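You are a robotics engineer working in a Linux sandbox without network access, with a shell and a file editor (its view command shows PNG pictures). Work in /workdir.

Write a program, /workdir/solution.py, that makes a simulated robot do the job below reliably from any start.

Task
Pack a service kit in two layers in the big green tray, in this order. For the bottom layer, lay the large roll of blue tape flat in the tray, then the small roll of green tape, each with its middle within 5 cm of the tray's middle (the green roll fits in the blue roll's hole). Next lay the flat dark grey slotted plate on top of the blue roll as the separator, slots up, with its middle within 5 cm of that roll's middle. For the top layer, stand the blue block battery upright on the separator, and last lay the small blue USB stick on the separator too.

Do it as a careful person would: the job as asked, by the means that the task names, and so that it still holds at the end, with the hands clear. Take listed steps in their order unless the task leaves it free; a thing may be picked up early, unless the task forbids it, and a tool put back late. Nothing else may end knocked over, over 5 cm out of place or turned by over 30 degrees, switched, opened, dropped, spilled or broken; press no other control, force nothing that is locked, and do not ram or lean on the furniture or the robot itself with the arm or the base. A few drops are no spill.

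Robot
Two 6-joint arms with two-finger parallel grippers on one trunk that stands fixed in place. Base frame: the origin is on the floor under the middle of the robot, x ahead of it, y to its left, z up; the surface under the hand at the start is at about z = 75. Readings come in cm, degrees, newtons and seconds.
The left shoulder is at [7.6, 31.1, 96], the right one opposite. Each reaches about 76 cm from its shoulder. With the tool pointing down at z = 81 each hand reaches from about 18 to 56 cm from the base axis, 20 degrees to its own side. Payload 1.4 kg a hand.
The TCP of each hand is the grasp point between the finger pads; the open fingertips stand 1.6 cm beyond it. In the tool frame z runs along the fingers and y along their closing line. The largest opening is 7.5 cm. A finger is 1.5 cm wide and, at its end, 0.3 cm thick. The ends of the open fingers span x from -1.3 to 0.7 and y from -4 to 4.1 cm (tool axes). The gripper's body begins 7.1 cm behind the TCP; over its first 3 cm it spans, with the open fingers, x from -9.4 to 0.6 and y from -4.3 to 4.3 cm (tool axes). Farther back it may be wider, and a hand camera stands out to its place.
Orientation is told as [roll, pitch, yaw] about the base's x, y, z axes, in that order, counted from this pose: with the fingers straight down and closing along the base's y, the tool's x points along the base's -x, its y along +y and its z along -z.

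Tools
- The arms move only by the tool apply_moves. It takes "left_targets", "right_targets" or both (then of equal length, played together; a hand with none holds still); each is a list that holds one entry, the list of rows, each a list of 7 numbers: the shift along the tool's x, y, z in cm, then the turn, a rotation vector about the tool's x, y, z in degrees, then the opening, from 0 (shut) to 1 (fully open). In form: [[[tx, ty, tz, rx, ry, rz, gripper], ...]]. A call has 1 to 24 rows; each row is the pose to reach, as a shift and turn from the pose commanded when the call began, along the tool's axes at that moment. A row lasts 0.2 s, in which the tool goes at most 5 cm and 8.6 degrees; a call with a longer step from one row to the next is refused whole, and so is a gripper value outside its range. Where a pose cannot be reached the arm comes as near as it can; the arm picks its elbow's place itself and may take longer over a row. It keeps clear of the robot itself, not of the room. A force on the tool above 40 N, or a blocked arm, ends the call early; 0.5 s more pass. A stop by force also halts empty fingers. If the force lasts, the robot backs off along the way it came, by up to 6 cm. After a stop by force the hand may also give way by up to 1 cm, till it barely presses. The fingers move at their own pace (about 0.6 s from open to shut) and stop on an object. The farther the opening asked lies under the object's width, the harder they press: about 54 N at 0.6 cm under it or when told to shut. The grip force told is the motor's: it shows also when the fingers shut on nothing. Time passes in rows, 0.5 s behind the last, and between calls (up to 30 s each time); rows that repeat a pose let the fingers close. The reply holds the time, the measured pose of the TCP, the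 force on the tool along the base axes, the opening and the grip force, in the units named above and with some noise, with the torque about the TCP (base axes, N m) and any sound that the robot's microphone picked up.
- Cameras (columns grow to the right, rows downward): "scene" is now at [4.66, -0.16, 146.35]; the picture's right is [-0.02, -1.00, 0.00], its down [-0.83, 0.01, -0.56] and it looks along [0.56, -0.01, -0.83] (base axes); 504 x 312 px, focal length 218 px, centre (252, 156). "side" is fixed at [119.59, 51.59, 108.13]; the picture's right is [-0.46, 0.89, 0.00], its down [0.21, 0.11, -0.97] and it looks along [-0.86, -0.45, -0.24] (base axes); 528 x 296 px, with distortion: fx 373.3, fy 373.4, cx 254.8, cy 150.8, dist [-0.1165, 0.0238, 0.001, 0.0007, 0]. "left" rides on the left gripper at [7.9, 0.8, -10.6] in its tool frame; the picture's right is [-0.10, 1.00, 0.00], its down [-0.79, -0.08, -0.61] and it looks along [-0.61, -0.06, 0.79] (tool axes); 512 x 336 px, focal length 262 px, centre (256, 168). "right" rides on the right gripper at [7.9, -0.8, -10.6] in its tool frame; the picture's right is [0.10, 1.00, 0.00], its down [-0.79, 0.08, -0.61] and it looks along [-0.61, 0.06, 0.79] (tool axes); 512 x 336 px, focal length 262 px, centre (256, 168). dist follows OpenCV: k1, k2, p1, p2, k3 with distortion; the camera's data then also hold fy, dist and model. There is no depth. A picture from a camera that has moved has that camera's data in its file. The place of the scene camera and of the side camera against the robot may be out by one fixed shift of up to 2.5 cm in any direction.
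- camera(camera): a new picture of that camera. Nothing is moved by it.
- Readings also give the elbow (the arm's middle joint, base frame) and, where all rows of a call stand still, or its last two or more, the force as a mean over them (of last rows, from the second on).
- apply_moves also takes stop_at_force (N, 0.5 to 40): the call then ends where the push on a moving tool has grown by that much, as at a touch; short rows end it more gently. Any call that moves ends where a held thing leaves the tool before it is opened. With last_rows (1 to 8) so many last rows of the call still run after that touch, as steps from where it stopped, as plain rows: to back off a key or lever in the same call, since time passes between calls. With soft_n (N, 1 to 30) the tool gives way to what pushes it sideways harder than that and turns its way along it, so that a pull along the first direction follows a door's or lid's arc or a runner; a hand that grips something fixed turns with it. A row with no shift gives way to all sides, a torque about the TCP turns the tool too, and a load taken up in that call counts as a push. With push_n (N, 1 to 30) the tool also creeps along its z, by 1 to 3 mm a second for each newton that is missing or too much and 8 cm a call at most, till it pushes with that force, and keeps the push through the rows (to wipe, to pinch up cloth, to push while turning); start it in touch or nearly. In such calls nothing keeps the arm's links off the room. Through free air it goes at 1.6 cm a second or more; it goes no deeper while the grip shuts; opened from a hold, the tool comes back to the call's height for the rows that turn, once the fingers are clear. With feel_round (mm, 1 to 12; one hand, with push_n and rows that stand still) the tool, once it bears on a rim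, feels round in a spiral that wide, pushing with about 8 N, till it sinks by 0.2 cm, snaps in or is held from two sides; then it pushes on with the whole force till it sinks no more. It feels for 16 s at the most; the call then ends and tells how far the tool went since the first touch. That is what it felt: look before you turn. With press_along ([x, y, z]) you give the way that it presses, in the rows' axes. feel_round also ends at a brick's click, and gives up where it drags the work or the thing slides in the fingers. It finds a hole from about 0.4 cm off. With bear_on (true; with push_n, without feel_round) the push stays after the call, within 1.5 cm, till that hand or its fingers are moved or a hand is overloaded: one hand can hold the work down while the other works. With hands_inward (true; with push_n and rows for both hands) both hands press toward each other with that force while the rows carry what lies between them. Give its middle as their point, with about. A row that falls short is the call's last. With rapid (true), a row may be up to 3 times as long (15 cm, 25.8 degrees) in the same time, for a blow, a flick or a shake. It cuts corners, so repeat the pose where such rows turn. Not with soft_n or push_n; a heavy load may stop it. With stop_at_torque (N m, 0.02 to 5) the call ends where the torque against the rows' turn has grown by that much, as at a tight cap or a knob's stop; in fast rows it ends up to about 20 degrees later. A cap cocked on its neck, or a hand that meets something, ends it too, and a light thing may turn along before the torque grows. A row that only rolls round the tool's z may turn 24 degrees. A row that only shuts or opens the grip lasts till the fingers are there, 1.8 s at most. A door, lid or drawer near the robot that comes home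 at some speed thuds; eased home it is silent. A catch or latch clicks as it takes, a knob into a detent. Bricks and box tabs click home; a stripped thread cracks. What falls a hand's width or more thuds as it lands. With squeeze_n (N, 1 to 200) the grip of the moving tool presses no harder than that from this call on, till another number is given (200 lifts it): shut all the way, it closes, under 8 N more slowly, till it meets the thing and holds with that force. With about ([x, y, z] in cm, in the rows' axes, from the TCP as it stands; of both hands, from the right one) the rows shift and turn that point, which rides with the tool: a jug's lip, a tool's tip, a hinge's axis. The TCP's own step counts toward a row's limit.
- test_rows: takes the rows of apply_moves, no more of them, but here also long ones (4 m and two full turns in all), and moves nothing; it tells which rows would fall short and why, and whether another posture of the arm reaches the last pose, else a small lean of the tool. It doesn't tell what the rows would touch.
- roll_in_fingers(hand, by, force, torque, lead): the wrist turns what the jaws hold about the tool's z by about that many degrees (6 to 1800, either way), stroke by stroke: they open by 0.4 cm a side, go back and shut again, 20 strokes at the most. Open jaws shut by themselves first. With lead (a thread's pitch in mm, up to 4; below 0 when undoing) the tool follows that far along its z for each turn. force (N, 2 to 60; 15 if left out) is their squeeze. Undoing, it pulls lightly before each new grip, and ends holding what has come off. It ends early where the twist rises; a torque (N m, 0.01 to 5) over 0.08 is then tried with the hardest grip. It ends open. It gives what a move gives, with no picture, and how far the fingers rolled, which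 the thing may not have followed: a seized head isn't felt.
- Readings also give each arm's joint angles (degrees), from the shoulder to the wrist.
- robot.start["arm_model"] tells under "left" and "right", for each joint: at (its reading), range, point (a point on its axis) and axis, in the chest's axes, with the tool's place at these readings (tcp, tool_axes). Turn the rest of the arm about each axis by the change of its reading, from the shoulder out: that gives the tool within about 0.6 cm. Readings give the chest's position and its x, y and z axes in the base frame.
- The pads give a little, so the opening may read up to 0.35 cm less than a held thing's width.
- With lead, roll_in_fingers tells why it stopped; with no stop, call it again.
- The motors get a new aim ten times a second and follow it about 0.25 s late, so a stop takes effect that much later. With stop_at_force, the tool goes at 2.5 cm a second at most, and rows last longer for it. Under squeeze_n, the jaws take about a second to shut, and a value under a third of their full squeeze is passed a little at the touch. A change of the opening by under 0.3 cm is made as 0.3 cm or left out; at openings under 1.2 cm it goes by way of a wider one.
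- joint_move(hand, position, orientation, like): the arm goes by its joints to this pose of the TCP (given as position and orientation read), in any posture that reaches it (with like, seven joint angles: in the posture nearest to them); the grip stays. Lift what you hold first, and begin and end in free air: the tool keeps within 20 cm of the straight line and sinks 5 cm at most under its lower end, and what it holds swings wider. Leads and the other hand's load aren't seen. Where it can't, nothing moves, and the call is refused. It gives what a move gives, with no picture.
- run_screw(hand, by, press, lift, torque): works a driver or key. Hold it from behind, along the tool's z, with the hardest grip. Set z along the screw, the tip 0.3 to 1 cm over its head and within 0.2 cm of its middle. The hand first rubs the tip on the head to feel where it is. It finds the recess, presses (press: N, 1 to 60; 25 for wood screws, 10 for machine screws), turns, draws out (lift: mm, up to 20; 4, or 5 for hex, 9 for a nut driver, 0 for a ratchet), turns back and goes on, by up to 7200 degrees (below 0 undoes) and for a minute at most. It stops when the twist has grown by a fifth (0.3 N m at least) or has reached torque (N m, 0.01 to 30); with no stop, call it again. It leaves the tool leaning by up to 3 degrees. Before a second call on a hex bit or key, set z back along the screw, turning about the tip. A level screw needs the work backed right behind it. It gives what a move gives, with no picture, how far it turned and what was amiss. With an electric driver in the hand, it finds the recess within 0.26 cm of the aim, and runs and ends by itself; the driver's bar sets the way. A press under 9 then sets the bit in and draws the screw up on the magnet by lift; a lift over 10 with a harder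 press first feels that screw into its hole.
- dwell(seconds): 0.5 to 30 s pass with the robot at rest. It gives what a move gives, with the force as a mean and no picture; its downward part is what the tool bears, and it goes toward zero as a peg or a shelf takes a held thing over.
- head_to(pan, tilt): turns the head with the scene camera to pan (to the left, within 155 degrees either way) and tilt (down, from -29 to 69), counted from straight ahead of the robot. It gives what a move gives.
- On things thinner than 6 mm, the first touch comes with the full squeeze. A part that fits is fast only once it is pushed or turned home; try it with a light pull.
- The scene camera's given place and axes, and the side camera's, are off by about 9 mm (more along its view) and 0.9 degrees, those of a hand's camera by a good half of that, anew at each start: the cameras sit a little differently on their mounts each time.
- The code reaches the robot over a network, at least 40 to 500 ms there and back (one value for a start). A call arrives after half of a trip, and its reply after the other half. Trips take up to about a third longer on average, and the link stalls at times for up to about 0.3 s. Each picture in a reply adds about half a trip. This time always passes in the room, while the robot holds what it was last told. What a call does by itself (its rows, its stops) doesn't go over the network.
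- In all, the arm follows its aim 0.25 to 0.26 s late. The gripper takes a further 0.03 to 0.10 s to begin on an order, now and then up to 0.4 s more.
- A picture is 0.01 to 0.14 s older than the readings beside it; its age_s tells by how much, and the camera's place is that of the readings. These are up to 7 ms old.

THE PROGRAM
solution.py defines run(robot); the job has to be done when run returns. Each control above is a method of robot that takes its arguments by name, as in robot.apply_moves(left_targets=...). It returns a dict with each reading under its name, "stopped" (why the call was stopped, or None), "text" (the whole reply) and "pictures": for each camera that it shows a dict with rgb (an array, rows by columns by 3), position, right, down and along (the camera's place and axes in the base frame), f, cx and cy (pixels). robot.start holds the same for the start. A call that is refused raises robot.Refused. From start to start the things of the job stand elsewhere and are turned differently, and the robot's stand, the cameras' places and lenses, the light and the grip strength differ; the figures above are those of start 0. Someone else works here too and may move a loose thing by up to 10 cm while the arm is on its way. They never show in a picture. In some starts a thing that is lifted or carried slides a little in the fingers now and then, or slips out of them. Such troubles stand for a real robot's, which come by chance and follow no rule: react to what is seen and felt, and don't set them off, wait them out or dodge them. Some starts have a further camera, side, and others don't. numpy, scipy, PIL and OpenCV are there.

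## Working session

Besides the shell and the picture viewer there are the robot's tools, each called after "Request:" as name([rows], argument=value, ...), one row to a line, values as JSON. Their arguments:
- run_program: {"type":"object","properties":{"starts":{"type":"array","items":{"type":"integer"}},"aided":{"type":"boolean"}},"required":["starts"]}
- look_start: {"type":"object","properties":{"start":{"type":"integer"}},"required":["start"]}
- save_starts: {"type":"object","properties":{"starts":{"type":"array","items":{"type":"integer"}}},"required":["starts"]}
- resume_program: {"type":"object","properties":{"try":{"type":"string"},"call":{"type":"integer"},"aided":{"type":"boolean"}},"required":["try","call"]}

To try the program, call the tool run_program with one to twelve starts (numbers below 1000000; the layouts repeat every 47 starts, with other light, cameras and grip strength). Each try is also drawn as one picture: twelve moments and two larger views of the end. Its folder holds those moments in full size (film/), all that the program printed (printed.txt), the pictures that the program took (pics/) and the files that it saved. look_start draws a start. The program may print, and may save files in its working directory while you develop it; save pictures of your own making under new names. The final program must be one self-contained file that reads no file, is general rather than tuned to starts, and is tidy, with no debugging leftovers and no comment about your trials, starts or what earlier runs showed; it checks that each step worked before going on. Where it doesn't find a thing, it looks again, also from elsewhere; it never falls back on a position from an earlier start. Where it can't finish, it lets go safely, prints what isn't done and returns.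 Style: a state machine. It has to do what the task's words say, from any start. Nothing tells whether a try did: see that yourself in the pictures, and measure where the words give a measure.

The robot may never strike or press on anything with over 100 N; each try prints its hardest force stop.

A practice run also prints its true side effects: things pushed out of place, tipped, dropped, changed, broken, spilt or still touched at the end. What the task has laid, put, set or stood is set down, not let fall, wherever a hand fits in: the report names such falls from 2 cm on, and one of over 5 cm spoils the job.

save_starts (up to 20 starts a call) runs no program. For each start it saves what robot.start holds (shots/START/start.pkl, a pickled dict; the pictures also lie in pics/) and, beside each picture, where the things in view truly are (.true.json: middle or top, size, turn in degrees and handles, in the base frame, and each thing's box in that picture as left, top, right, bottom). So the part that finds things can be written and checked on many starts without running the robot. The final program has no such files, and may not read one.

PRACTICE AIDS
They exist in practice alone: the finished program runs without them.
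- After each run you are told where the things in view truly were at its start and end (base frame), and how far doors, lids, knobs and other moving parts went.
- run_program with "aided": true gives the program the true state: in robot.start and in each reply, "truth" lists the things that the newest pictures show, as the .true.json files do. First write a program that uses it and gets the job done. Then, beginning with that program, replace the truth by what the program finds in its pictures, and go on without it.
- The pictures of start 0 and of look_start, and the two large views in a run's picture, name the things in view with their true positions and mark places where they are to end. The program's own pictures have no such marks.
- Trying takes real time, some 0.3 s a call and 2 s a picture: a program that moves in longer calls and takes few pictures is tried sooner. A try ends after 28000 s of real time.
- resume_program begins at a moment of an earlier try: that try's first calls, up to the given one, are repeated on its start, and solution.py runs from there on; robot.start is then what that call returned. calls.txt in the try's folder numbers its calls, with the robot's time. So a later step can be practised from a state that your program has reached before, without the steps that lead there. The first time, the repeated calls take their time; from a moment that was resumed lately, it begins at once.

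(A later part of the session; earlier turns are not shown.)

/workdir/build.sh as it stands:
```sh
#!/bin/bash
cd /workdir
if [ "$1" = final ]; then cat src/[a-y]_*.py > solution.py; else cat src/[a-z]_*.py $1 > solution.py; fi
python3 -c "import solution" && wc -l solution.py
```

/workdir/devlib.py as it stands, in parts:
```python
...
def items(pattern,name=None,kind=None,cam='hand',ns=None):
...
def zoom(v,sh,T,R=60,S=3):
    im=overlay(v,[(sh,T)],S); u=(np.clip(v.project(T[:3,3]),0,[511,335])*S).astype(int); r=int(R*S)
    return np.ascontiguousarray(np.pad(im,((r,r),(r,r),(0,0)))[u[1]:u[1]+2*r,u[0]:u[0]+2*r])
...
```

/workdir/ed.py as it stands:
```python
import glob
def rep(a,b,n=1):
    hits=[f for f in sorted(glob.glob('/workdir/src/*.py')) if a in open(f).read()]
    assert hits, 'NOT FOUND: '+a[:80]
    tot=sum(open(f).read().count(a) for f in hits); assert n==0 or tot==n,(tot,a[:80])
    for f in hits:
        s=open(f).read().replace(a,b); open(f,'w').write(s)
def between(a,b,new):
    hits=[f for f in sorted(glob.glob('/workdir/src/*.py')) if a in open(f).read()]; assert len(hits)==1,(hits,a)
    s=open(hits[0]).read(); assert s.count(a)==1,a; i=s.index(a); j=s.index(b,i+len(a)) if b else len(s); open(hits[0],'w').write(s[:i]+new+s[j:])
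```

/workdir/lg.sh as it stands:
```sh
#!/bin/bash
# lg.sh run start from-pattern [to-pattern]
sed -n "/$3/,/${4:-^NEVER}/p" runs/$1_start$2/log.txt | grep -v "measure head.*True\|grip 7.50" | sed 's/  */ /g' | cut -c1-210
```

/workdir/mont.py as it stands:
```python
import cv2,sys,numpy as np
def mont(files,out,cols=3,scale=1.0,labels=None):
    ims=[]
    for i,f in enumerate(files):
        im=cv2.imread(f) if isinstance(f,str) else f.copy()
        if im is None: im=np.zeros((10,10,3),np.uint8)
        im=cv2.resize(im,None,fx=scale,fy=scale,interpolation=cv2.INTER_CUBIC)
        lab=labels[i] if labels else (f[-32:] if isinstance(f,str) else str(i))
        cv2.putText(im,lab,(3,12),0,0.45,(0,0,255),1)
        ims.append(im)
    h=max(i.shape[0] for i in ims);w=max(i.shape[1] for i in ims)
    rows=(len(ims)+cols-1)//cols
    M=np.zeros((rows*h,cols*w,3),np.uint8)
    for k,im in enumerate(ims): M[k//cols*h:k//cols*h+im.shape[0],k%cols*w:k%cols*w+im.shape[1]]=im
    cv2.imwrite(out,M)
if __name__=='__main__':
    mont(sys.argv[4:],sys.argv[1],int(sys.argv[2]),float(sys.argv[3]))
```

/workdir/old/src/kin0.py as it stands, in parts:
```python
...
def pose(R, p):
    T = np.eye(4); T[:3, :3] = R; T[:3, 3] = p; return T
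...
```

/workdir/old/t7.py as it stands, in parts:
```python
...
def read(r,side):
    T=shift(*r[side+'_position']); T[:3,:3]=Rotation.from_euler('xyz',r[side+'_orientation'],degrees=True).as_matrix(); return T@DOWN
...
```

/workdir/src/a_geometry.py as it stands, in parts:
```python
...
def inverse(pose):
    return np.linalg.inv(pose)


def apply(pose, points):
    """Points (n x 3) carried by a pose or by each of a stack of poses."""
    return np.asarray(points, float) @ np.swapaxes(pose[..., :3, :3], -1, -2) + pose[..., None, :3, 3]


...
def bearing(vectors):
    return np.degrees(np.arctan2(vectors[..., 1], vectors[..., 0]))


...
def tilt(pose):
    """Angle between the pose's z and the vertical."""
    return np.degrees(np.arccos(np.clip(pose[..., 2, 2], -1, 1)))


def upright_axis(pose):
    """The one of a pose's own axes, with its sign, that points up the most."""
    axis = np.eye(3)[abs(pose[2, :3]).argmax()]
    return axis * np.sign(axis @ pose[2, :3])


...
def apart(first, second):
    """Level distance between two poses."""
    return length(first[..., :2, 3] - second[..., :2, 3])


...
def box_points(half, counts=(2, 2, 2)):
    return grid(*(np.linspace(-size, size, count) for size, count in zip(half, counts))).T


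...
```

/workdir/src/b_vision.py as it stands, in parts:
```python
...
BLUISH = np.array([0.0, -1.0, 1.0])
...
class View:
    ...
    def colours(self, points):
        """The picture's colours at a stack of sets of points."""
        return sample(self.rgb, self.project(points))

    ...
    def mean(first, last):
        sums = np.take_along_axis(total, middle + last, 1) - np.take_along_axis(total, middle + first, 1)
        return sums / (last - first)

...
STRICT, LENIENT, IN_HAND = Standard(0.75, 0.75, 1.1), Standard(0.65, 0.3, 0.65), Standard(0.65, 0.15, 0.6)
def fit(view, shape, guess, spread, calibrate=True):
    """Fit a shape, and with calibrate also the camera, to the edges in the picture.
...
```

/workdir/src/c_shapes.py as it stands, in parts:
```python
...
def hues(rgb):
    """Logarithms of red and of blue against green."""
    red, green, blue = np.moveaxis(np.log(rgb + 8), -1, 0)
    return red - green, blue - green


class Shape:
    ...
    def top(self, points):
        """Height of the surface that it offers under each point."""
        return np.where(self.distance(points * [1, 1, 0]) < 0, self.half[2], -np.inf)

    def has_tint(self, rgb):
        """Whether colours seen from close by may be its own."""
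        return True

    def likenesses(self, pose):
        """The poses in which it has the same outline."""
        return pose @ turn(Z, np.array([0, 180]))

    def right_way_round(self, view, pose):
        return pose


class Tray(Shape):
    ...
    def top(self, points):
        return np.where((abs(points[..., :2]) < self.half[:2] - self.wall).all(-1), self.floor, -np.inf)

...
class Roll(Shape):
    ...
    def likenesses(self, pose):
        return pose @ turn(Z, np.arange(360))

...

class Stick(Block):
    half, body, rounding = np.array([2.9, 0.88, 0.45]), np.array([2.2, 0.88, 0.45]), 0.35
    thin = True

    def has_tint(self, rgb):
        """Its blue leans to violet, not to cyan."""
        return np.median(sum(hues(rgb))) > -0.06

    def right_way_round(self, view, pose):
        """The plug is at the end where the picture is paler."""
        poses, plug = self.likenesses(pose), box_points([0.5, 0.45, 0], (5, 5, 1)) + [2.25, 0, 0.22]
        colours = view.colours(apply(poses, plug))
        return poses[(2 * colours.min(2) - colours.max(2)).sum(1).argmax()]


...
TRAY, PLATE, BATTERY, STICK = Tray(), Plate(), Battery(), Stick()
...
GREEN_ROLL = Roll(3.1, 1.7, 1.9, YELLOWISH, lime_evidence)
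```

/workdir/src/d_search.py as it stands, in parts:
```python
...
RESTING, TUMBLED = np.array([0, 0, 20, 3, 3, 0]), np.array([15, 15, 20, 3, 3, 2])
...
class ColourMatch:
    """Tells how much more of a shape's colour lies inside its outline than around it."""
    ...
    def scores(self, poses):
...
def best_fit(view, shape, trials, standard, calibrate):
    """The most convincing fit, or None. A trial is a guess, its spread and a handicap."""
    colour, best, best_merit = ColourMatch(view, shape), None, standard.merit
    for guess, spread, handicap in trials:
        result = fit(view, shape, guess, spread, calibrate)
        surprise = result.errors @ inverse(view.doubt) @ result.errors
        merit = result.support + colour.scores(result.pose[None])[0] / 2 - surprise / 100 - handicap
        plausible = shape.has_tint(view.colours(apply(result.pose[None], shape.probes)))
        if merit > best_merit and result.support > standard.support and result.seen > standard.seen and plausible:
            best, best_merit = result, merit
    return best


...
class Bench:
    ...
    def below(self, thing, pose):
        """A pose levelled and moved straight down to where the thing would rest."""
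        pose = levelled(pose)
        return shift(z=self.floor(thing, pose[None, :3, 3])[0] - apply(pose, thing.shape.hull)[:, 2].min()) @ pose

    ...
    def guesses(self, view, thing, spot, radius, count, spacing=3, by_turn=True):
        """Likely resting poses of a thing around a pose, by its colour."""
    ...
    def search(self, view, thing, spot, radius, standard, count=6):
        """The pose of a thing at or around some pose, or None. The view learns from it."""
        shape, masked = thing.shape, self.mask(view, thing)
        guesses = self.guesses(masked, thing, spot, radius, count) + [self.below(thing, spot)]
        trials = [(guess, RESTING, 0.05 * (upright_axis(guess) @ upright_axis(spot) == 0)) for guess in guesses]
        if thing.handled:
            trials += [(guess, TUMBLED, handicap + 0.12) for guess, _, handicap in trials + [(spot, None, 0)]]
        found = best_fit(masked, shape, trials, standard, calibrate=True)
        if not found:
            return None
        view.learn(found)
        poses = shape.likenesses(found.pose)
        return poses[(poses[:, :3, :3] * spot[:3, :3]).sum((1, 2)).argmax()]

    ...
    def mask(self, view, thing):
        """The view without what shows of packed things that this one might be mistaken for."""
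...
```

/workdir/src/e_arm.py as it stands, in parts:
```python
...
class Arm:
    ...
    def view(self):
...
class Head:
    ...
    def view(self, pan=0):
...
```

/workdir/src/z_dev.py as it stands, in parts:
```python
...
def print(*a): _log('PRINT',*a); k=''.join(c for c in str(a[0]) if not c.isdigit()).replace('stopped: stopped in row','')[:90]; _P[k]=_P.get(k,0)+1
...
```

```bash
cd /workdir && cat t13.py; ls runs | sed 's/_start.*//' | uniq -c; cat > t17.py <<'EOF'
import sys
exec(open('devlib.py').read())
# all trial merits for the battery at some pictures
for pat,ns in (('011_start5',[193]),('011_start19',[410])):
  for e in items(pat,'battery','rest',ns=ns):
    b,t,v=e['bench'],e['thing'],e['view']; spot=e['guesses'][0]; m=b.mask(v,t)
    g=b.guesses(m,t,spot,e['radius'],6)+[b.below(t,spot)]
    print(e['tag'],'spot',spot[:3,3],bearing(spot[:3,0]),'true',e['true'][:3,3],bearing(e['true'][:3,0]))
    for x in g:
      for sp in (RESTING,TUMBLED,np.array([0,0,4,.4,.4,0])):
        r=fit(m,t.shape,x,sp); c=ColourMatch(m,t.shape).scores(r.pose[None])[0]
        print('  ',x[:3,3],'tilt %.0f'%tilt(x),sp[2:4],'->',r.pose[:3,3],'tilt %.0f yaw %.0f sup %.2f seen %.2f col %.2f surp %.1f merit %.2f'%(tilt(r.pose),bearing(r.pose[:3,0]),r.support,r.seen,c,r.errors@inverse(v.doubt)@r.errors,r.support+c/2-r.errors@inverse(v.doubt)@r.errors/100))
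EOF
python3 t17.py
```

```text
import sys
exec(open('devlib.py').read())
R=[]
for name in ('USB stick','battery'):
    for e in items(sys.argv[1],name,'rest'):
        if e['true'] is None: continue
        r=refit(e,Standard(.6,.5,.6))
        if not r: continue
        sh=e['thing'].shape; c=sample(e['view'].rgb,e['view'].project(apply(r.pose[None],sh.probes)))[0]; rd,bl=hues(c)
        R.append((name,e['tag'],apart(r.pose,e['true'])<3,r.support,r.seen,r.colour,np.median(rd),np.median(bl),np.median(rd+bl),e['radius']))
pickle.dump(R,open('/tmp/R.pkl','wb'))
for name in ('USB stick','battery'):
  for ok in (True,False):
    A=np.array([x[3:] for x in R if x[0]==name and x[2]==ok]); print(name,ok,len(A)); print(np.percentile(A,[0,3,10,50,90,97,100],axis=0).T[:6])
for x in R:
    if not x[2] and x[8]>-.1 and x[3]>.65 or x[2] and (x[3]<.85 or x[8]<-.05): print(x[:3],np.array(x[3:]))
      1 003
      8 004
      2 005
      4 006
      2 007
     12 008
     12 009
      4 010
     12 011
011.5#193 spot [52.38  9.37 81.48] 57.42870945695656 true [52.2  9.  81.3] -123.00000000000001
   [52.38  8.97 81.3 ] tilt 0 [20  3] -> [52.56  9.2  81.3 ] tilt 0 yaw 43 sup 0.81 seen 1.00 col 0.93 surp 0.0 merit 1.27
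   [52.38  8.97 81.3 ] tilt 0 [20  3] -> [52.39  9.36 81.31] tilt 1 yaw 59 sup 0.85 seen 1.00 col 0.90 surp 0.0 merit 1.30
   [52.38  8.97 81.3 ] tilt 0 [4.  0.4] -> [52.4   9.29 81.3 ] tilt 0 yaw 55 sup 0.71 seen 1.00 col 0.91 surp 0.1 merit 1.16
   [53.58 10.17 80.2 ] tilt 90 [20  3] -> [53.44  9.94 80.2 ] tilt 90 yaw -58 sup 0.79 seen 1.00 col 0.99 surp 0.0 merit 1.28
   [53.58 10.17 80.2 ] tilt 90 [20  3] -> [52.88  9.33 81.15] tilt 84 yaw -144 sup 0.81 seen 1.00 col 0.93 surp 0.0 merit 1.27
   [53.58 10.17 80.2 ] tilt 90 [4.  0.4] -> [53.43 10.02 80.2 ] tilt 90 yaw -64 sup 0.76 seen 1.00 col 0.99 surp 0.1 merit 1.25
   [52.38  8.97 81.3 ] tilt 0 [20  3] -> [52.58  9.18 81.3 ] tilt 0 yaw 42 sup 0.81 seen 1.00 col 0.93 surp 0.0 merit 1.27
   [52.38  8.97 81.3 ] tilt 0 [20  3] -> [52.18  8.83 82.09] tilt 35 yaw 39 sup 0.84 seen 1.00 col 0.84 surp 0.0 merit 1.26
   [52.38  8.97 81.3 ] tilt 0 [4.  0.4] -> [52.71  9.06 81.3 ] tilt 0 yaw 35 sup 0.74 seen 1.00 col 0.91 surp 0.5 merit 1.19
   [56.78 12.57 76.7 ] tilt 90 [20  3] -> [55.82 12.02 76.7 ] tilt 90 yaw -30 sup 0.60 seen 1.00 col 0.95 surp 0.0 merit 1.07
   [56.78 12.57 76.7 ] tilt 90 [20  3] -> [53.37  9.91 80.45] tilt 78 yaw -133 sup 0.76 seen 1.00 col 0.93 surp 0.0 merit 1.22
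   [56.78 12.57 76.7 ] tilt 90 [4.  0.4] -> [57.16 13.13 76.7 ] tilt 90 yaw -41 sup 0.58 seen 1.00 col 0.82 surp 0.7 merit 0.99
   [52.38  8.97 81.3 ] tilt 0 [20  3] -> [52.01  9.42 81.3 ] tilt 0 yaw 90 sup 0.53 seen 1.00 col 0.68 surp 0.0 merit 0.87
   [52.38  8.97 81.3 ] tilt 0 [20  3] -> [52.79  9.35 81.08] tilt 1 yaw 40 sup 0.69 seen 1.00 col 0.93 surp 0.0 merit 1.16
   [52.38  8.97 81.3 ] tilt 0 [4.  0.4] -> [52.14  9.32 81.3 ] tilt 0 yaw 98 sup 0.48 seen 1.00 col 0.73 surp 0.3 merit 0.85
   [52.78  9.37 81.3 ] tilt 0 [20  3] -> [52.69  9.68 81.3 ] tilt 0 yaw 134 sup 0.44 seen 1.00 col 0.60 surp 0.0 merit 0.74
   [52.78  9.37 81.3 ] tilt 0 [20  3] -> [54.24 10.43 79.44] tilt 10 yaw -148 sup 0.53 seen 1.00 col 0.85 surp 0.0 merit 0.96
   [52.78  9.37 81.3 ] tilt 0 [4.  0.4] -> [52.55  9.66 81.3 ] tilt 0 yaw 160 sup 0.39 seen 1.00 col 0.66 surp 0.3 merit 0.71
   [52.38  9.37 81.3 ] tilt 0 [20  3] -> [52.56  9.2  81.3 ] tilt 0 yaw 43 sup 0.81 seen 1.00 col 0.93 surp 0.0 merit 1.27
   [52.38  9.37 81.3 ] tilt 0 [20  3] -> [52.39  9.36 81.3 ] tilt 1 yaw 59 sup 0.85 seen 1.00 col 0.90 surp 0.0 merit 1.30
   [52.38  9.37 81.3 ] tilt 0 [4.  0.4] -> [52.38  9.34 81.3 ] tilt 0 yaw 52 sup 0.71 seen 1.00 col 0.91 surp 0.1 merit 1.16
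011.19#410 spot [56.95 12.09 81.3 ] 43.19071242589697 true [56.4 12.1 81.3] -137.0
   [57.75 12.89 80.2 ] tilt 90 [20  3] -> [57.82 12.57 80.2 ] tilt 90 yaw -46 sup 0.84 seen 1.00 col 0.85 surp 0.0 merit 1.27
   [57.75 12.89 80.2 ] tilt 90 [20  3] -> [56.38 12.01 81.74] tilt 83 yaw -139 sup 0.71 seen 1.00 col 0.82 surp 0.0 merit 1.12
   [57.75 12.89 80.2 ] tilt 90 [4.  0.4] -> [57.77 12.64 80.2 ] tilt 90 yaw -51 sup 0.84 seen 1.00 col 0.88 surp 0.1 merit 1.28
   [60.55 14.49 77.8 ] tilt 0 [20  3] -> [60.37 14.02 77.8 ] tilt 0 yaw 38 sup 0.73 seen 1.00 col 0.84 surp 0.0 merit 1.14
   [60.55 14.49 77.8 ] tilt 0 [20  3] -> [57.39 12.4  80.84] tilt 2 yaw 33 sup 0.84 seen 1.00 col 0.83 surp 0.0 merit 1.25
   [60.55 14.49 77.8 ] tilt 0 [4.  0.4] -> [60.4  14.12 77.8 ] tilt 0 yaw 39 sup 0.71 seen 1.00 col 0.87 surp 0.2 merit 1.14
   [56.55 12.09 81.3 ] tilt 0 [20  3] -> [56.78 12.22 81.3 ] tilt 0 yaw 40 sup 0.81 seen 1.00 col 0.80 surp 0.0 merit 1.21
   [56.55 12.09 81.3 ] tilt 0 [20  3] -> [55.82 11.54 82.38] tilt 28 yaw 27 sup 0.85 seen 1.00 col 0.79 surp 0.0 merit 1.25
   [56.55 12.09 81.3 ] tilt 0 [4.  0.4] -> [56.82 12.01 81.3 ] tilt 0 yaw 23 sup 0.77 seen 1.00 col 0.83 surp 0.2 merit 1.19
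   [61.75 14.89 76.7 ] tilt 90 [20  3] -> [61.43 14.42 76.7 ] tilt 90 yaw 176 sup 0.68 seen 1.00 col 0.84 surp 0.0 merit 1.10
   [61.75 14.89 76.7 ] tilt 90 [20  3] -> [57.6  12.49 80.73] tilt 73 yaw -147 sup 0.82 seen 1.00 col 0.86 surp 0.0 merit 1.25
   [61.75 14.89 76.7 ] tilt 90 [4.  0.4] -> [61.52 14.61 76.7 ] tilt 90 yaw -72 sup 0.44 seen 1.00 col 0.83 surp 0.2 merit 0.85
   [60.95 14.49 77.8 ] tilt 0 [20  3] -> [60.27 13.91 77.8 ] tilt 0 yaw 20 sup 0.81 seen 1.00 col 0.86 surp 0.0 merit 1.24
   [60.95 14.49 77.8 ] tilt 0 [20  3] -> [57.55 12.46 80.71] tilt 3 yaw 33 sup 0.82 seen 1.00 col 0.80 surp 0.0 merit 1.22
   [60.95 14.49 77.8 ] tilt 0 [4.  0.4] -> [60.59 13.96 77.8 ] tilt 0 yaw 15 sup 0.79 seen 1.00 col 0.82 surp 1.0 merit 1.19
   [60.55 14.49 77.8 ] tilt 0 [20  3] -> [60.24 13.93 77.8 ] tilt 0 yaw 21 sup 0.81 seen 1.00 col 0.86 surp 0.0 merit 1.24
   [60.55 14.49 77.8 ] tilt 0 [20  3] -> [61.26 14.91 78.37] tilt 5 yaw 72 sup 0.15 seen 1.00 col 0.63 surp 0.0 merit 0.46
   [60.55 14.49 77.8 ] tilt 0 [4.  0.4] -> [61.39 15.2  77.8 ] tilt 0 yaw 73 sup 0.63 seen 1.00 col 0.61 surp 2.3 merit 0.91
   [56.95 12.09 81.3 ] tilt 0 [20  3] -> [56.83 12.1  81.3 ] tilt 0 yaw 31 sup 0.84 seen 1.00 col 0.82 surp 0.0 merit 1.25
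   [56.95 12.09 81.3 ] tilt 0 [20  3] -> [56.76 12.06 81.37] tilt 2 yaw 32 sup 0.87 seen 1.00 col 0.84 surp 0.0 merit 1.29
   [56.95 12.09 81.3 ] tilt 0 [4.  0.4] -> [56.82 12.16 81.3 ] tilt 0 yaw 34 sup 0.71 seen 1.00 col 0.84 surp 0.1 merit 1.13
```

```bash
cd /workdir && cat > t18.py <<'EOF'
import sys
exec(open('devlib.py').read())
ims=[];labs=[];S=[]
for e in items('011*','battery','rest'):
    if e['true'] is None: continue
    b,t,v=e['bench'],e['thing'],e['view']
    p=b.search(v,t,e['guesses'][0],e['radius'],STRICT)
    if p is None: continue
    end = box_points([0.9, 0.4, 0], (7, 3, 1)) + BATTERY.middle + Z * BATTERY.body
    blue=v.colours(apply(p[None],end))@BLUISH
    tt=e['truth']['battery'].get('tilt')
    S.append((e['tag'],round(float(tilt(p))),tt,round(float(apart(p,e['true'])),1),round(float(blue.std()/blue.mean()),2)))
    if t.handled or tt: ims.append(zoom(v,BATTERY,p,45,2)); labs.append(e['tag'])
print(S)
mont(ims[:32],'v/a.png',8,1,labs[:32])
EOF
python3 t18.py
```

```text
[('011.16#138', 0, 0, 0.3, 0.45), ('011.16#142', 0, 0, 0.3, 0.39), ('011.16#172', 0, 0, 0.1, 0.4), ('011.16#240', 0, 0, 0.2, 0.62), ('011.19#296', 0, 0, 0.1, 0.51), ('011.19#331', 0, 0, 0.4, 0.41), ('011.19#410', 0, 0, 0.4, 0.43), ('011.19#416', 0, 0, 0.1, 0.57), ('011.2#161', 0, 0, 0.1, 0.56), ('011.2#165', 0, 0, 0.1, 0.49), ('011.2#200', 0, 0, 0.2, 0.44), ('011.2#314', 0, 0, 0.3, 0.54), ('011.23#132', 0, 0, 0.1, 0.49), ('011.23#136', 0, 0, 0.2, 0.54), ('011.23#169', 0, 0, 0.3, 0.43), ('011.23#1547', 90, 90, 0.3, 0.19), ('011.28#144', 0, 0, 0.1, 0.56), ('011.28#148', 0, 0, 0.2, 0.55), ('011.28#180', 0, 0, 0.3, 0.44), ('011.28#222', 0, 0, 0.4, 0.54), ('011.3#125', 0, 0, 0.2, 0.48), ('011.3#129', 0, 0, 0.1, 0.5), ('011.3#154', 0, 0, 0.3, 0.41), ('011.3#222', 0, 0, 0.5, 0.58),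 ('011.30#141', 0, 0, 0.4, 0.41), ('011.30#145', 0, 0, 0.1, 0.53), ('011.30#177', 0, 0, 0.3, 0.39), ('011.30#222', 0, 0, 0.3, 0.47), ('011.32#149', 0, 0, 0.2, 0.55), ('011.32#153', 0, 0, 0.1, 0.55), ('011.32#185', 0, 0, 0.4, 0.5), ('011.32#226', 0, 0, 0.5, 0.48), ('011.33#141', 0, 0, 0.2, 0.41), ('011.33#145', 0, 0, 0.2, 0.55), ('011.33#160', 0, 0, 0.1, 0.44), ('011.33#164', 0, 0, 0.1, 0.54), ('011.33#191', 0, 0, 0.2, 0.49), ('011.33#235', 0, 0, 0.5, 0.47), ('011.4#155', 0, 0, 0.1, 0.39), ('011.4#159', 0, 0, 0.2, 0.47), ('011.4#187', 0, 0, 0.1, 0.42), ('011.4#285', 0, 0, 0.1, 0.38), ('011.5#156', 0, 0, 0.2, 0.52), ('011.5#160', 0, 0, 0.1, 0.59), ('011.5#193', 0, 0, 0.4, 0.46), ('011.5#199', 0, 0, 0.3, 0.56), ('011.5#287', 0, 0, 0.5, 0.42), ('011.6#192', 0, 0, 0.4, 0.48), ('011.6#223', 0, 0, 0.4, 0.53), ('011.6#265', 0, 0, 0.4, 0.52)]
```

View /workdir/v/a.png

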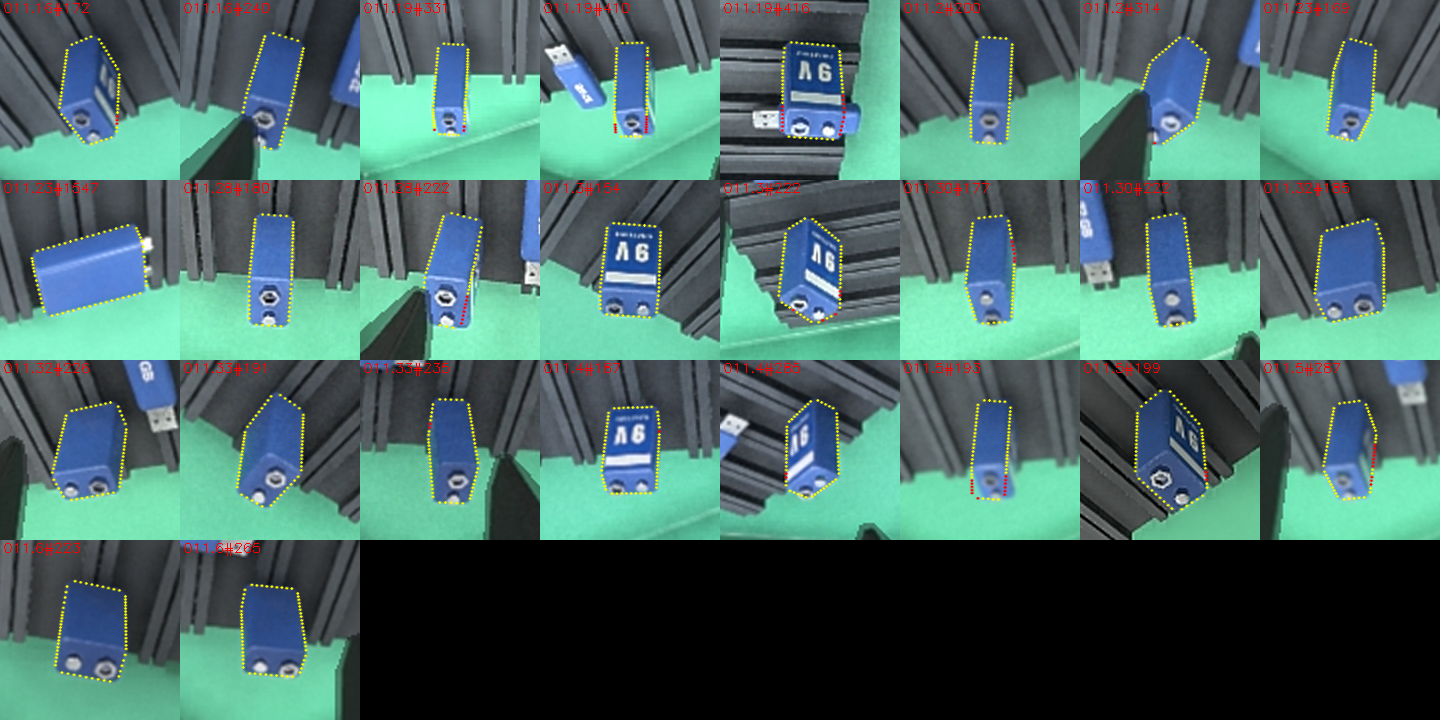

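```bash
cd /workdir && python3 - <<'EOF'
from ed import *
rep('''    def has_tint(self, rgb):
        """Whether colours seen from close by may be its own."""
        return True
''','''    def looks_right(self, view, pose):
        """Whether what shows inside its outline may be the thing itself."""
        return True
''')
rep('''    def has_tint(self, rgb):
        """Its blue leans to violet, not to cyan."""
        return np.median(sum(hues(rgb))) > -0.06
''','''    def looks_right(self, view, pose):
        """Its blue leans to violet, not to cyan."""
        return np.median(sum(hues(view.colours(apply(pose[None], self.probes))))) > -0.06
''')
between('''    def right_way_round(self, view, pose):
        """When it lies, the end''','''

class Stick(Block)''','''    def terminal_contrast(self, view, pose):
        end = box_points([0.9, 0.4, 0], (7, 3, 1)) + self.middle + Z * self.body
        blue = view.colours(apply(pose[None], end)) @ BLUISH
        return blue.std() / max(blue.mean(), 1)

    def looks_right(self, view, pose):
        """When it stands, the terminals show on top."""
        return tilt(pose) > 45 or self.terminal_contrast(view, pose) > 0.18

    def right_way_round(self, view, pose):
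        """When it lies, the end that faces the camera is plain unless it has the terminals."""
        if tilt(pose) < 45:
            return pose
        facing, averted = sorted(self.likenesses(pose), key=lambda way: -(inverse(way) @ view.camera)[2, 3])
        return facing if self.terminal_contrast(view, facing) > 0.18 else averted
''')
rep('''        plausible = shape.has_tint(view.colours(apply(result.pose[None], shape.probes)))
        if merit > best_merit and result.support > standard.support and result.seen > standard.seen and plausible:
''','''        sound = result.support > standard.support and result.seen > standard.seen
        if merit > best_merit and sound and shape.looks_right(view, result.pose):
''')
rep('0.05 * (upright_axis(guess)','0.08 * (upright_axis(guess)')
EOF
./build.sh
```

```text
1593 solution.py
```

Request:
run_program(starts=[23,17,18,20,21,22,24,25,26,27,29,31], aided=true)

```text
start 23: the program ran to its end; ended at 889 s after 534 calls; force stops 0; side effects: none; picture: runs/012_start23/film.png
truly, at the start (base frame, cm): masking tape middle [56.6, 38.5, 76.2], turned 90.0 degrees; pass crate top [47.0, 10.0, 75.4], turned -90.0 degrees; insulating tape middle [41.7, 49.9, 75.9], turned -111.0 degrees; memory tray middle [43.8, -27.5, 75.5], turned 94.0 degrees; block battery middle [54.6, -16.6, 77.4], turned -146.0 degrees; usb stick middle [68.1, -6.8, 75.4], turned 150.0 degrees; pass tray middle [47.0, 10.0, 78.5], turned -90.0 degrees
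truly, at the end (base frame, cm): masking tape middle [44.8, 7.9, 76.6], turned 43.0 degrees; pass crate top [46.8, 9.9, 75.4], turned -91.0 degrees; insulating tape middle [45.2, 8.2, 76.3], turned -170.0 degrees; memory tray middle [44.8, 7.4, 78.4], turned 30.0 degrees; block battery middle [46.6, 10.5, 81.3], turned -149.0 degrees; usb stick middle [43.5, 4.9, 79.4], turned -61.0 degrees
truly, parts that move: parts scale tare button slides from 0 (shut) to 2 (open) mm: -0 at the start, -0 to -0 on the way, -0 at the end
1x green roll, verify: it is not seen to lie as it should | 1x green roll, inspect: it is not to be found

start 17: the program ran to its end; ended at 348 s after 231 calls; force stops 0; side effects: none; picture: runs/012_start17/film.png
truly, at the start (base frame, cm): masking tape middle [58.3, 40.0, 76.2], turned 126.0 degrees; pass crate top [52.2, 8.3, 75.4], turned -177.0 degrees; insulating tape middle [41.6, 34.1, 75.9], turned -119.0 degrees; memory tray middle [37.4, -37.0, 75.5], turned 152.0 degrees; block battery middle [51.3, -18.5, 77.4], turned 130.0 degrees; usb stick middle [67.9, -19.7, 75.4], turned -47.0 degrees; pass tray middle [52.2, 8.3, 78.5], turned -177.0 degrees; bench brush middle [60.0, -38.0, 76.7], turned -90.0 degrees
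truly, at the end (base frame, cm): masking tape middle [50.9, 6.9, 76.6], turned 81.0 degrees; pass crate top [52.2, 8.3, 75.4], turned -177.0 degrees; insulating tape middle [50.9, 7.2, 76.3], turned -148.0 degrees; memory tray middle [50.6, 6.6, 78.4], turned -118.0 degrees; block battery middle [53.5, 8.4, 81.3], turned 152.0 degrees; usb stick middle [48.1, 8.0, 79.4], turned -51.0 degrees; bench brush middle [60.0, -38.0, 76.7], turned -90.0 degrees; lot book middle [60.5, -52.0, 75.3], turned -90.0 degrees
truly, parts that move: parts scale tare button slides from 0 (shut) to 2 (open) mm: -0 at the start, -0 to -0 on the way, -0 at the end
1x blue roll, grasp: it is no longer where it was

start 18: the program ran to its end; ended at 391 s after 223 calls; force stops 0; side effects: none; picture: runs/012_start18/film.png
truly, at the start (base frame, cm): masking tape middle [53.0, 50.5, 76.2], turned 168.0 degrees; pass crate top [44.4, 7.9, 75.4], turned 99.0 degrees; insulating tape middle [26.4, 50.1, 75.9], turned -94.0 degrees; memory tray middle [30.1, -36.0, 75.5], turned 152.0 degrees; block battery middle [44.7, -23.4, 77.4], turned -87.0 degrees; usb stick middle [64.0, -22.5, 75.4], turned 1.0 degrees; pass tray middle [44.4, 7.9, 78.5], turned 99.0 degrees; bench brush middle [55.0, -33.0, 76.7], turned -90.0 degrees
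truly, at the end (base frame, cm): masking tape middle [43.1, 6.6, 76.6], turned 115.0 degrees; pass crate top [44.4, 7.9, 75.4], turned 99.0 degrees; insulating tape middle [43.1, 7.0, 76.3], turned -175.0 degrees; memory tray middle [43.3, 6.3, 78.4], turned -140.0 degrees; block battery middle [44.3, 9.6, 81.3], turned -49.0 degrees; usb stick middle [41.5, 5.8, 79.4], turned 85.0 degrees; bench brush middle [55.0, -33.0, 76.7], turned -90.0 degrees; lot book middle [55.5, -47.0, 75.3], turned -90.0 degrees
truly, parts that move: parts scale tare button slides from 0 (shut) to 2 (open) mm: -0 at the start, -0 to -0 on the way, -0 at the end

start 20: the program ran to its end; ended at 364 s after 244 calls; force stops 0; side effects: none; picture: runs/012_start20/film.png
truly, at the start (base frame, cm): masking tape middle [52.6, 48.6, 76.2], turned -119.0 degrees; pass crate top [45.5, 10.7, 75.4], turned -177.0 degrees; insulating tape middle [40.0, 36.0, 75.9], turned 77.0 degrees; memory tray middle [47.0, -23.4, 75.5], turned -169.0 degrees; block battery middle [61.4, -12.2, 77.4], turned -89.0 degrees; usb stick middle [60.7, -19.3, 75.4], turned 94.0 degrees; pass tray middle [45.5, 10.7, 78.5], turned -177.0 degrees; bench brush middle [60.0, -33.0, 76.7], turned -90.0 degrees
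truly, at the end (base frame, cm): masking tape middle [44.3, 8.7, 76.6], turned -174.0 degrees; pass crate top [45.5, 10.7, 75.4], turned -177.0 degrees; insulating tape middle [43.9, 8.5, 76.3], turned 34.0 degrees; memory tray middle [44.9, 8.0, 78.4], turned -111.0 degrees; block battery middle [47.7, 10.4, 81.3], turned -51.0 degrees; usb stick middle [41.3, 10.2, 79.4], turned 133.0 degrees; bench brush middle [60.0, -33.0, 76.7], turned -90.0 degrees; lot book middle [60.5, -47.0, 75.3], turned -90.0 degrees; pass tray middle [45.5, 10.7, 78.5], turned -177.0 degrees
1x blue roll, grasp: it is no longer where it was

start 21: the program ran to its end; ended at 349 s after 224 calls; force stops 0; side effects: none; picture: runs/012_start21/film.png
truly, at the start (base frame, cm): masking tape middle [55.5, 35.4, 76.2], turned -125.0 degrees; pass crate top [46.9, 0.5, 75.4], turned -9.0 degrees; insulating tape middle [35.9, 29.3, 75.9], turned -134.0 degrees; memory tray middle [35.6, -37.6, 75.5], turned -170.0 degrees; block battery middle [53.4, -22.7, 77.4], turned 118.0 degrees; usb stick middle [69.9, -25.2, 75.4], turned 96.0 degrees; pass tray middle [46.9, 0.5, 78.5], turned -9.0 degrees; bench brush middle [60.0, -43.0, 76.7], turned -90.0 degrees
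truly, at the end (base frame, cm): masking tape middle [46.9, -0.3, 76.6], turned -167.0 degrees; pass crate top [46.9, 0.5, 75.4], turned -9.0 degrees; insulating tape middle [46.6, -0.5, 76.3], turned -172.0 degrees; memory tray middle [47.0, -0.8, 78.4], turned -137.0 degrees; block battery middle [48.0, 2.6, 81.3], turned 133.0 degrees; usb stick middle [45.4, -1.5, 79.4], turned 110.0 degrees; bench brush middle [60.0, -43.0, 76.7], turned -90.0 degrees; lot book middle [60.5, -57.0, 75.3], turned -90.0 degrees
truly, parts that move: parts scale tare button slides from 0 (shut) to 2 (open) mm: -0 at the start, -0 to -0 on the way, -0 at the end

start 22: the program ran to its end; ended at 344 s after 234 calls; force stops 0; side effects: none; picture: runs/012_start22/film.png
truly, at the start (base frame, cm): masking tape middle [54.8, 44.2, 76.2], turned 73.0 degrees; pass crate top [38.0, 11.3, 75.4], turned 96.0 degrees; insulating tape middle [28.2, 49.5, 75.9], turned 23.0 degrees; memory tray middle [32.3, -29.6, 75.5], turned 98.0 degrees; block battery middle [56.5, -13.1, 77.4], turned 44.0 degrees; usb stick middle [55.2, -24.5, 75.4], turned 29.0 degrees; pass tray middle [38.0, 11.3, 78.5], turned 96.0 degrees; bench brush middle [55.0, -33.0, 76.7], turned -90.0 degrees
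truly, at the end (base frame, cm): masking tape middle [36.8, 9.8, 76.6], turned 8.0 degrees; pass crate top [38.0, 11.3, 75.4], turned 96.0 degrees; insulating tape middle [36.5, 9.6, 76.3], turned -50.0 degrees; memory tray middle [36.8, 9.1, 78.4], turned -141.0 degrees; block battery middle [37.2, 11.7, 81.3], turned 39.0 degrees; usb stick middle [33.5, 10.3, 79.4], turned -49.0 degrees; bench brush middle [55.0, -33.0, 76.7], turned -90.0 degrees; lot book middle [55.5, -47.0, 75.3], turned -90.0 degrees; pass tray middle [38.0, 11.3, 78.5], turned 96.0 degrees
truly, parts that move: parts scale tare button slides from 0 (shut) to 2 (open) mm: -0 at the start, -0 to -0 on the way, -0 at the end

start 24: the program ran to its end; ended at 444 s after 260 calls; force stops 0; side effects: none; picture: runs/012_start24/film.png
truly, at the start (base frame, cm): masking tape middle [50.0, 38.0, 76.2], turned 104.0 degrees; pass crate top [40.7, 0.7, 75.4], turned 81.0 degrees; insulating tape middle [29.2, 41.2, 75.9], turned 50.0 degrees; memory tray middle [30.5, -35.6, 75.5], turned 171.0 degrees; block battery middle [57.4, -25.9, 77.4], turned -29.0 degrees; usb stick middle [64.7, -28.3, 75.4], turned 79.0 degrees; pass tray middle [40.7, 0.7, 78.5], turned 81.0 degrees; bench brush middle [55.0, -38.0, 76.7], turned -90.0 degrees
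truly, at the end (base frame, cm): masking tape middle [40.8, 0.5, 76.6], turned 51.0 degrees; pass crate top [40.7, 0.7, 75.4], turned 81.0 degrees; insulating tape middle [40.4, 0.3, 76.3], turned -21.0 degrees; memory tray middle [41.3, -0.7, 78.4], turned -142.0 degrees; block battery middle [42.6, 2.8, 81.3], turned 38.0 degrees; usb stick middle [42.8, -2.7, 79.4], turned 150.0 degrees; bench brush middle [55.0, -38.0, 76.7], turned -90.0 degrees; lot book middle [55.5, -52.0, 75.3], turned -90.0 degrees
truly, parts that move: parts scale tare button slides from 0 (shut) to 2 (open) mm: -0 at the start, -0 to -0 on the way, -0 at the end
1x slotted plate, set_down: the right arm: stopped in row  (right hand): the held thing left  | 1x USB stick, grasp: it is no longer where it was

start 25: the program ran to its end; ended at 375 s after 243 calls; force stops 0; side effects: none; picture: runs/012_start25/film.png
truly, at the start (base frame, cm): masking tape middle [61.1, 33.8, 76.2], turned 156.0 degrees; pass crate top [34.0, 16.6, 75.4], turned 92.0 degrees; insulating tape middle [25.4, 48.9, 75.9], turned 42.0 degrees; memory tray middle [34.7, -29.2, 75.5], turned -96.0 degrees; block battery middle [57.8, -20.5, 77.4], turned -2.0 degrees; usb stick middle [51.5, -23.7, 75.4], turned -52.0 degrees; pass tray middle [34.0, 16.6, 78.5], turned 92.0 degrees; bench brush middle [55.0, -33.0, 76.7], turned -90.0 degrees
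truly, at the end (base frame, cm): masking tape middle [33.9, 13.5, 76.6], turned 101.0 degrees; pass crate top [34.0, 16.6, 75.4], turned 92.0 degrees; insulating tape middle [33.9, 13.9, 76.3], turned -47.0 degrees; memory tray middle [34.3, 13.2, 78.4], turned 40.0 degrees; block battery middle [36.8, 13.2, 81.3], turned 39.0 degrees; usb stick middle [31.9, 12.7, 79.4], turned 107.0 degrees; pass tray middle [34.0, 16.6, 78.5], turned 92.0 degrees; bench brush middle [55.0, -33.0, 76.7], turned -90.0 degrees; lot book middle [55.5, -47.0, 75.3], turned -90.0 degrees
1x slotted plate, grasp: it is no longer where it was

start 26: the program ran to its end; ended at 322 s after 201 calls; force stops 0; side effects: none; picture: runs/012_start26/film.png
truly, at the start (base frame, cm): masking tape middle [61.8, 26.8, 76.2], turned 150.0 degrees; pass crate top [49.4, -1.7, 75.4], turned 10.0 degrees; insulating tape middle [39.0, 33.8, 75.9], turned -132.0 degrees; memory tray middle [33.8, -32.9, 75.5], turned 175.0 degrees; block battery middle [57.0, -33.3, 77.4], turned 19.0 degrees; usb stick middle [64.1, -25.4, 75.4], turned -39.0 degrees; pass tray middle [49.4, -1.7, 78.5], turned 10.0 degrees; bench brush middle [60.0, -43.0, 76.7], turned -90.0 degrees
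truly, at the end (base frame, cm): masking tape middle [47.7, -2.3, 76.6], turned 118.0 degrees; pass crate top [49.4, -1.7, 75.4], turned 10.0 degrees; insulating tape middle [47.4, -2.4, 76.3], turned 180.0 degrees; memory tray middle [48.0, -2.9, 78.4], turned -156.0 degrees; block battery middle [48.9, -0.5, 81.3], turned 24.0 degrees; usb stick middle [44.9, -1.1, 79.4], turned -67.0 degrees; bench brush middle [60.0, -43.0, 76.7], turned -90.0 degrees; lot book middle [60.5, -57.0, 75.3], turned -90.0 degrees
truly, parts that move: parts scale tare button slides from 0 (shut) to 2 (open) mm: -0 at the start, -0 to -0 on the way, -0 at the end

start 27: the program ran to its end; ended at 341 s after 238 calls; force stops 0; side effects: none; picture: runs/012_start27/film.png
truly, at the start (base frame, cm): masking tape middle [48.4, 40.6, 76.2], turned 67.0 degrees; pass crate top [50.6, 3.0, 75.4], turned 174.0 degrees; insulating tape middle [33.7, 34.9, 75.9], turned -73.0 degrees; memory tray middle [37.7, -37.9, 75.5], turned 169.0 degrees; block battery middle [36.1, -21.8, 77.4], turned -110.0 degrees; usb stick middle [52.3, -18.1, 75.4], turned -9.0 degrees; pass tray middle [50.6, 3.0, 78.5], turned 174.0 degrees; bench brush middle [55.0, -38.0, 76.7], turned -90.0 degrees
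truly, at the end (base frame, cm): masking tape middle [49.1, 2.0, 76.6], turned 17.0 degrees; pass crate top [50.6, 3.0, 75.4], turned 174.0 degrees; insulating tape middle [48.9, 1.8, 76.3], turned -120.0 degrees; memory tray middle [49.2, 1.7, 78.4], turned -126.0 degrees; block battery middle [48.7, 4.0, 81.3], turned -35.0 degrees; usb stick middle [45.7, 1.6, 79.4], turned -37.0 degrees; bench brush middle [55.0, -38.0, 76.7], turned -90.0 degrees; lot book middle [55.5, -52.0, 75.3], turned -90.0 degrees
truly, parts that move: parts scale tare button slides from 0 (shut) to 2 (open) mm: -0 at the start, -0 to -0 on the way, -0 at the end
1x slotted plate, grasp: it is no longer where it was

start 29: the program ran to its end; ended at 362 s after 251 calls; force stops 0; side effects: none; picture: runs/012_start29/film.png
truly, at the start (base frame, cm): masking tape middle [56.1, 34.8, 76.2], turned -20.0 degrees; pass crate top [47.0, 2.0, 75.4], turned 14.0 degrees; insulating tape middle [35.6, 31.8, 75.9], turned -83.0 degrees; memory tray middle [40.3, -37.4, 75.5], turned 167.0 degrees; block battery middle [51.7, -33.0, 77.4], turned 149.0 degrees; usb stick middle [70.2, -24.7, 75.4], turned 136.0 degrees; pass tray middle [47.0, 2.0, 78.5], turned 14.0 degrees
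truly, at the end (base frame, cm): masking tape middle [45.9, 0.8, 76.6], turned -63.0 degrees; pass crate top [47.0, 2.0, 75.4], turned 14.0 degrees; insulating tape middle [45.4, 0.6, 76.3], turned -116.0 degrees; memory tray middle [45.3, 0.2, 78.4], turned -168.0 degrees; block battery middle [48.7, -0.9, 81.3], turned -168.0 degrees; usb stick middle [44.5, 3.7, 79.4], turned -122.0 degrees; bench brush middle [60.0, -43.0, 76.7], turned -90.0 degrees; lot book middle [60.5, -57.0, 75.3], turned -90.0 degrees
truly, parts that move: parts scale tare button slides from 0 (shut) to 2 (open) mm: -0 at the start, -0 to -0 on the way, -0 at the end
1x blue roll, carry: the left arm: stopped in row  (left hand): the held thing left the tool;

start 31: the program ran to its end; ended at 347 s after 223 calls; force stops 0; side effects: none; picture: runs/012_start31/film.png
truly, at the start (base frame, cm): masking tape middle [50.4, 31.9, 76.2], turned 168.0 degrees; pass crate top [37.0, 0.0, 75.4], turned -90.0 degrees; insulating tape middle [36.4, 36.2, 75.9], turned -13.0 degrees; memory tray middle [32.4, -39.7, 75.5], turned 106.0 degrees; block battery middle [48.8, -40.5, 77.4], turned 47.0 degrees; usb stick middle [44.4, -25.8, 75.4], turned 89.0 degrees; pass tray middle [37.0, 0.0, 78.5], turned -90.0 degrees; bench brush middle [55.0, -43.0, 76.7], turned -90.0 degrees
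truly, at the end (base frame, cm): masking tape middle [37.5, -0.8, 76.6], turned 108.0 degrees; pass crate top [37.0, 0.0, 75.4], turned -90.0 degrees; insulating tape middle [37.0, -0.8, 76.3], turned -66.0 degrees; memory tray middle [37.8, -1.0, 78.4], turned -142.0 degrees; block battery middle [41.3, -0.3, 81.3], turned 129.0 degrees; usb stick middle [35.4, -1.4, 79.4], turned 104.0 degrees; bench brush middle [55.0, -43.0, 76.7], turned -90.0 degrees; lot book middle [55.5, -57.0, 75.3], turned -90.0 degrees
1x slotted plate, grasp: it is no longer where it was
```

```bash
cd /workdir && ./lg.sh 012 23 "SET_DOWN green" "PLAN slotted" | grep -v "INSPECT green" | awk 'NR<26 || /True|SURVEY|PRINT/' | head -60
```

```text
[52] SET_DOWN green roll
[54] heldfit 0.85/0.7/0.44/0 d [ 1.3 -0.72 0.09 -0.13 -0.06 0. ] [44.92 7.69 82.27] yaw -60 tilt 1 ERR [-0.18 -0.31 -0.03] yaw 108 truetilt 3
[54] measure hand blue roll True 1.00/0.5/0.62/1 [44.94 7.65 76.65] yaw -45 tilt 0 ERR [-0.06 -0.35 0.05] yaw -89 truetilt 0
[57] settle [-0.05 -0.06 0.06]
[59] heldfit 0.91/0.7/0.42/0 d [ 0.63 -0.11 -0.02 -0.03 0.01 0.01] [45.17 8.09 79.98] yaw -60 tilt 1 ERR [-0.03 -0.11 -0.02] yaw 108 truetilt 1
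[59] measure hand blue roll True 1.00/0.6/0.66/0 [45.11 7.79 76.65] yaw -45 tilt 0 ERR [ 0.11 -0.21 0.05] yaw -89 truetilt 0
[61] settle [-0.02 0.02 -0.06]
[76] touch [-0.15 0.04 -0.08 0.23 -0.08 0.22]
[77] grip 2.14 2.12
[78] VERIFY green roll
[83] measure hand blue roll True 1.00/1.0/0.99/0 [45.13 7.88 76.65] yaw -45 tilt 0 ERR [ 0.13 -0.12 0.05] yaw -89 truetilt 0
[83] measure hand green roll True 0.70/1.0/0.64/0 [44.95 8.46 77.33] yaw -60 tilt 5 ERR [-0.45 0.16 1.03] yaw 110 truetilt 0
[83] PRINT green roll, verify: it is not seen to lie as it should
[83] RECOVER green roll
[83] SURVEY green roll
[88] measure hand green roll False none [45.11 8.03 76.35]
[91] measure hand green roll True 0.68/0.6/0.49/0 [43.55 7.82 79.59] yaw -1 tilt 21 ERR [-1.85 -0.48 3.29] yaw 169 truetilt 0
[94] measure hand green roll False none [43.55 7.82 79.59]
[97] measure hand green roll True 0.67/0.9/0.75/0 [45.2 8.01 76.35] yaw -0 tilt 0 ERR [-0.2 -0.29 0.05] yaw 170 truetilt 0
[100] measure hand green roll False none [45.2 8.01 76.35]
[103] measure hand green roll True 0.66/1.0/0.72/0 [45.2 8.18 76.35] yaw -0 tilt 0 ERR [-0.2 -0.12 0.05] yaw 170 truetilt 0
[106] measure hand green roll False none [45.2 8.18 76.35]
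[109] measure hand green roll True 0.69/1.0/0.78/0 [45.26 8.14 76.35] yaw -0 tilt 0 ERR [-0.14 -0.16 0.05] yaw 170 truetilt 0
[112] measure hand green roll False none [45.26 8.14 76.35]
[116] measure hand green roll True 0.81/0.7/0.57/0 [45.28 8.42 76.35] yaw 0 tilt 0 ERR [-0.12 0.12 0.05] yaw 170 truetilt 0
[132] measure hand green roll True 0.83/0.7/0.44/0 [45.21 7.95 76.35] yaw -0 tilt 0 ERR [-0.19 -0.35 0.05] yaw 170 truetilt 0
[253] measure hand green roll True 0.70/0.4/0.29/0 [45.4 8.09 76.35] yaw -0 tilt 0 ERR [-0. -0.21 0.05] yaw 170 truetilt 0
[374] PRINT green roll, inspect: it is not to be found
[374] SURVEY green roll
[383] measure hand green roll True 0.69/1.0/0.96/0 [45.15 7.66 76.35] yaw 0 tilt 0 ERR [-0.25 -0.64 0.05] yaw 170 truetilt 0
[392] measure hand green roll True 0.89/0.4/0.36/0 [45.24 7.4 76.35] yaw 0 tilt 0 ERR [-0.16 -0.9 0.05] yaw 170 truetilt 0
[396] measure hand green roll True 0.66/1.0/0.98/0 [45.25 7.91 76.35] yaw -0 tilt 0 ERR [-0.15 -0.39 0.05] yaw 170 truetilt 0
[396] SURVEY green roll
[402] measure hand slotted plate True 1.00/0.8/0.68/6 [ 43.84 -27.48 75.5 ] yaw -87 tilt 0 ERR [ 0.04 0.02 -0. ] yaw 179 truetilt 0
```

```bash
cd /workdir && cat > t19.py <<'EOF'
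import sys
exec(open('devlib.py').read())
ims=[];labs=[];S=[]
for e in items('01[12]*','green roll','rest'):
    b,t,v=e['bench'],e['thing'],e['view']
    if not t.handled or e['true'] is None or apart(e['guesses'][0],e['true'])>3: continue
    t.set_down=True
    m=b.mask(v,t); r=fit(m,t.shape,b.below(t,e['guesses'][0]),RESTING)
    S.append((e['tag'],round(float(r.support),2),round(float(r.seen),2)))
    m.camera=r.camera
    ims.append((r.support,zoom(m,GREEN_ROLL,r.pose,70,2.2),e['tag']))
print(S)
ims.sort(key=lambda x:x[0])
mont([x[1] for x in ims[:10]],'v/a.png',5,1,[x[2] for x in ims[:10]])
EOF
python3 t19.py
```

```text
[('011.16#92', 0.7, 1.0), ('011.19#132', 0.72, 1.0), ('011.2#97', 0.77, 1.0), ('011.23#86', 0.68, 1.0), ('011.28#100', 0.7, 1.0), ('011.3#84', 0.73, 1.0), ('011.30#95', 0.9, 1.0), ('011.32#97', 0.77, 1.0), ('011.33#92', 0.9, 1.0), ('011.4#101', 0.74, 1.0), ('011.5#99', 0.78, 1.0), ('011.6#90', 0.81, 1.0), ('012.17#100', 0.76, 1.0), ('012.18#92', 0.75, 1.0), ('012.20#99', 0.84, 1.0), ('012.21#96', 0.81, 1.0), ('012.22#95', 0.88, 1.0), ('012.23#83', 0.64, 1.0), ('012.23#88', 0.58, 1.0), ('012.23#94', 0.15, 1.0), ('012.23#100', 0.57, 1.0), ('012.23#106', 0.6, 1.0), ('012.23#112', 0.59, 1.0), ('012.23#120', 0.59, 1.0), ('012.23#135', 0.6, 1.0), ('012.23#256', 0.61, 1.0), ('012.23#380', 0.64, 1.0), ('012.23#386', 0.62, 1.0), ('012.23#396', 0.66, 1.0), ('012.24#90', 0.81, 1.0), ('012.25#91', 0.78, 1.0), ('012.26#88', 0.8, 1.0), ('012.27#95', 0.8, 1.0), ('012.29#114', 0.8, 1.0), ('012.31#87', 0.83, 1.0)]
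```

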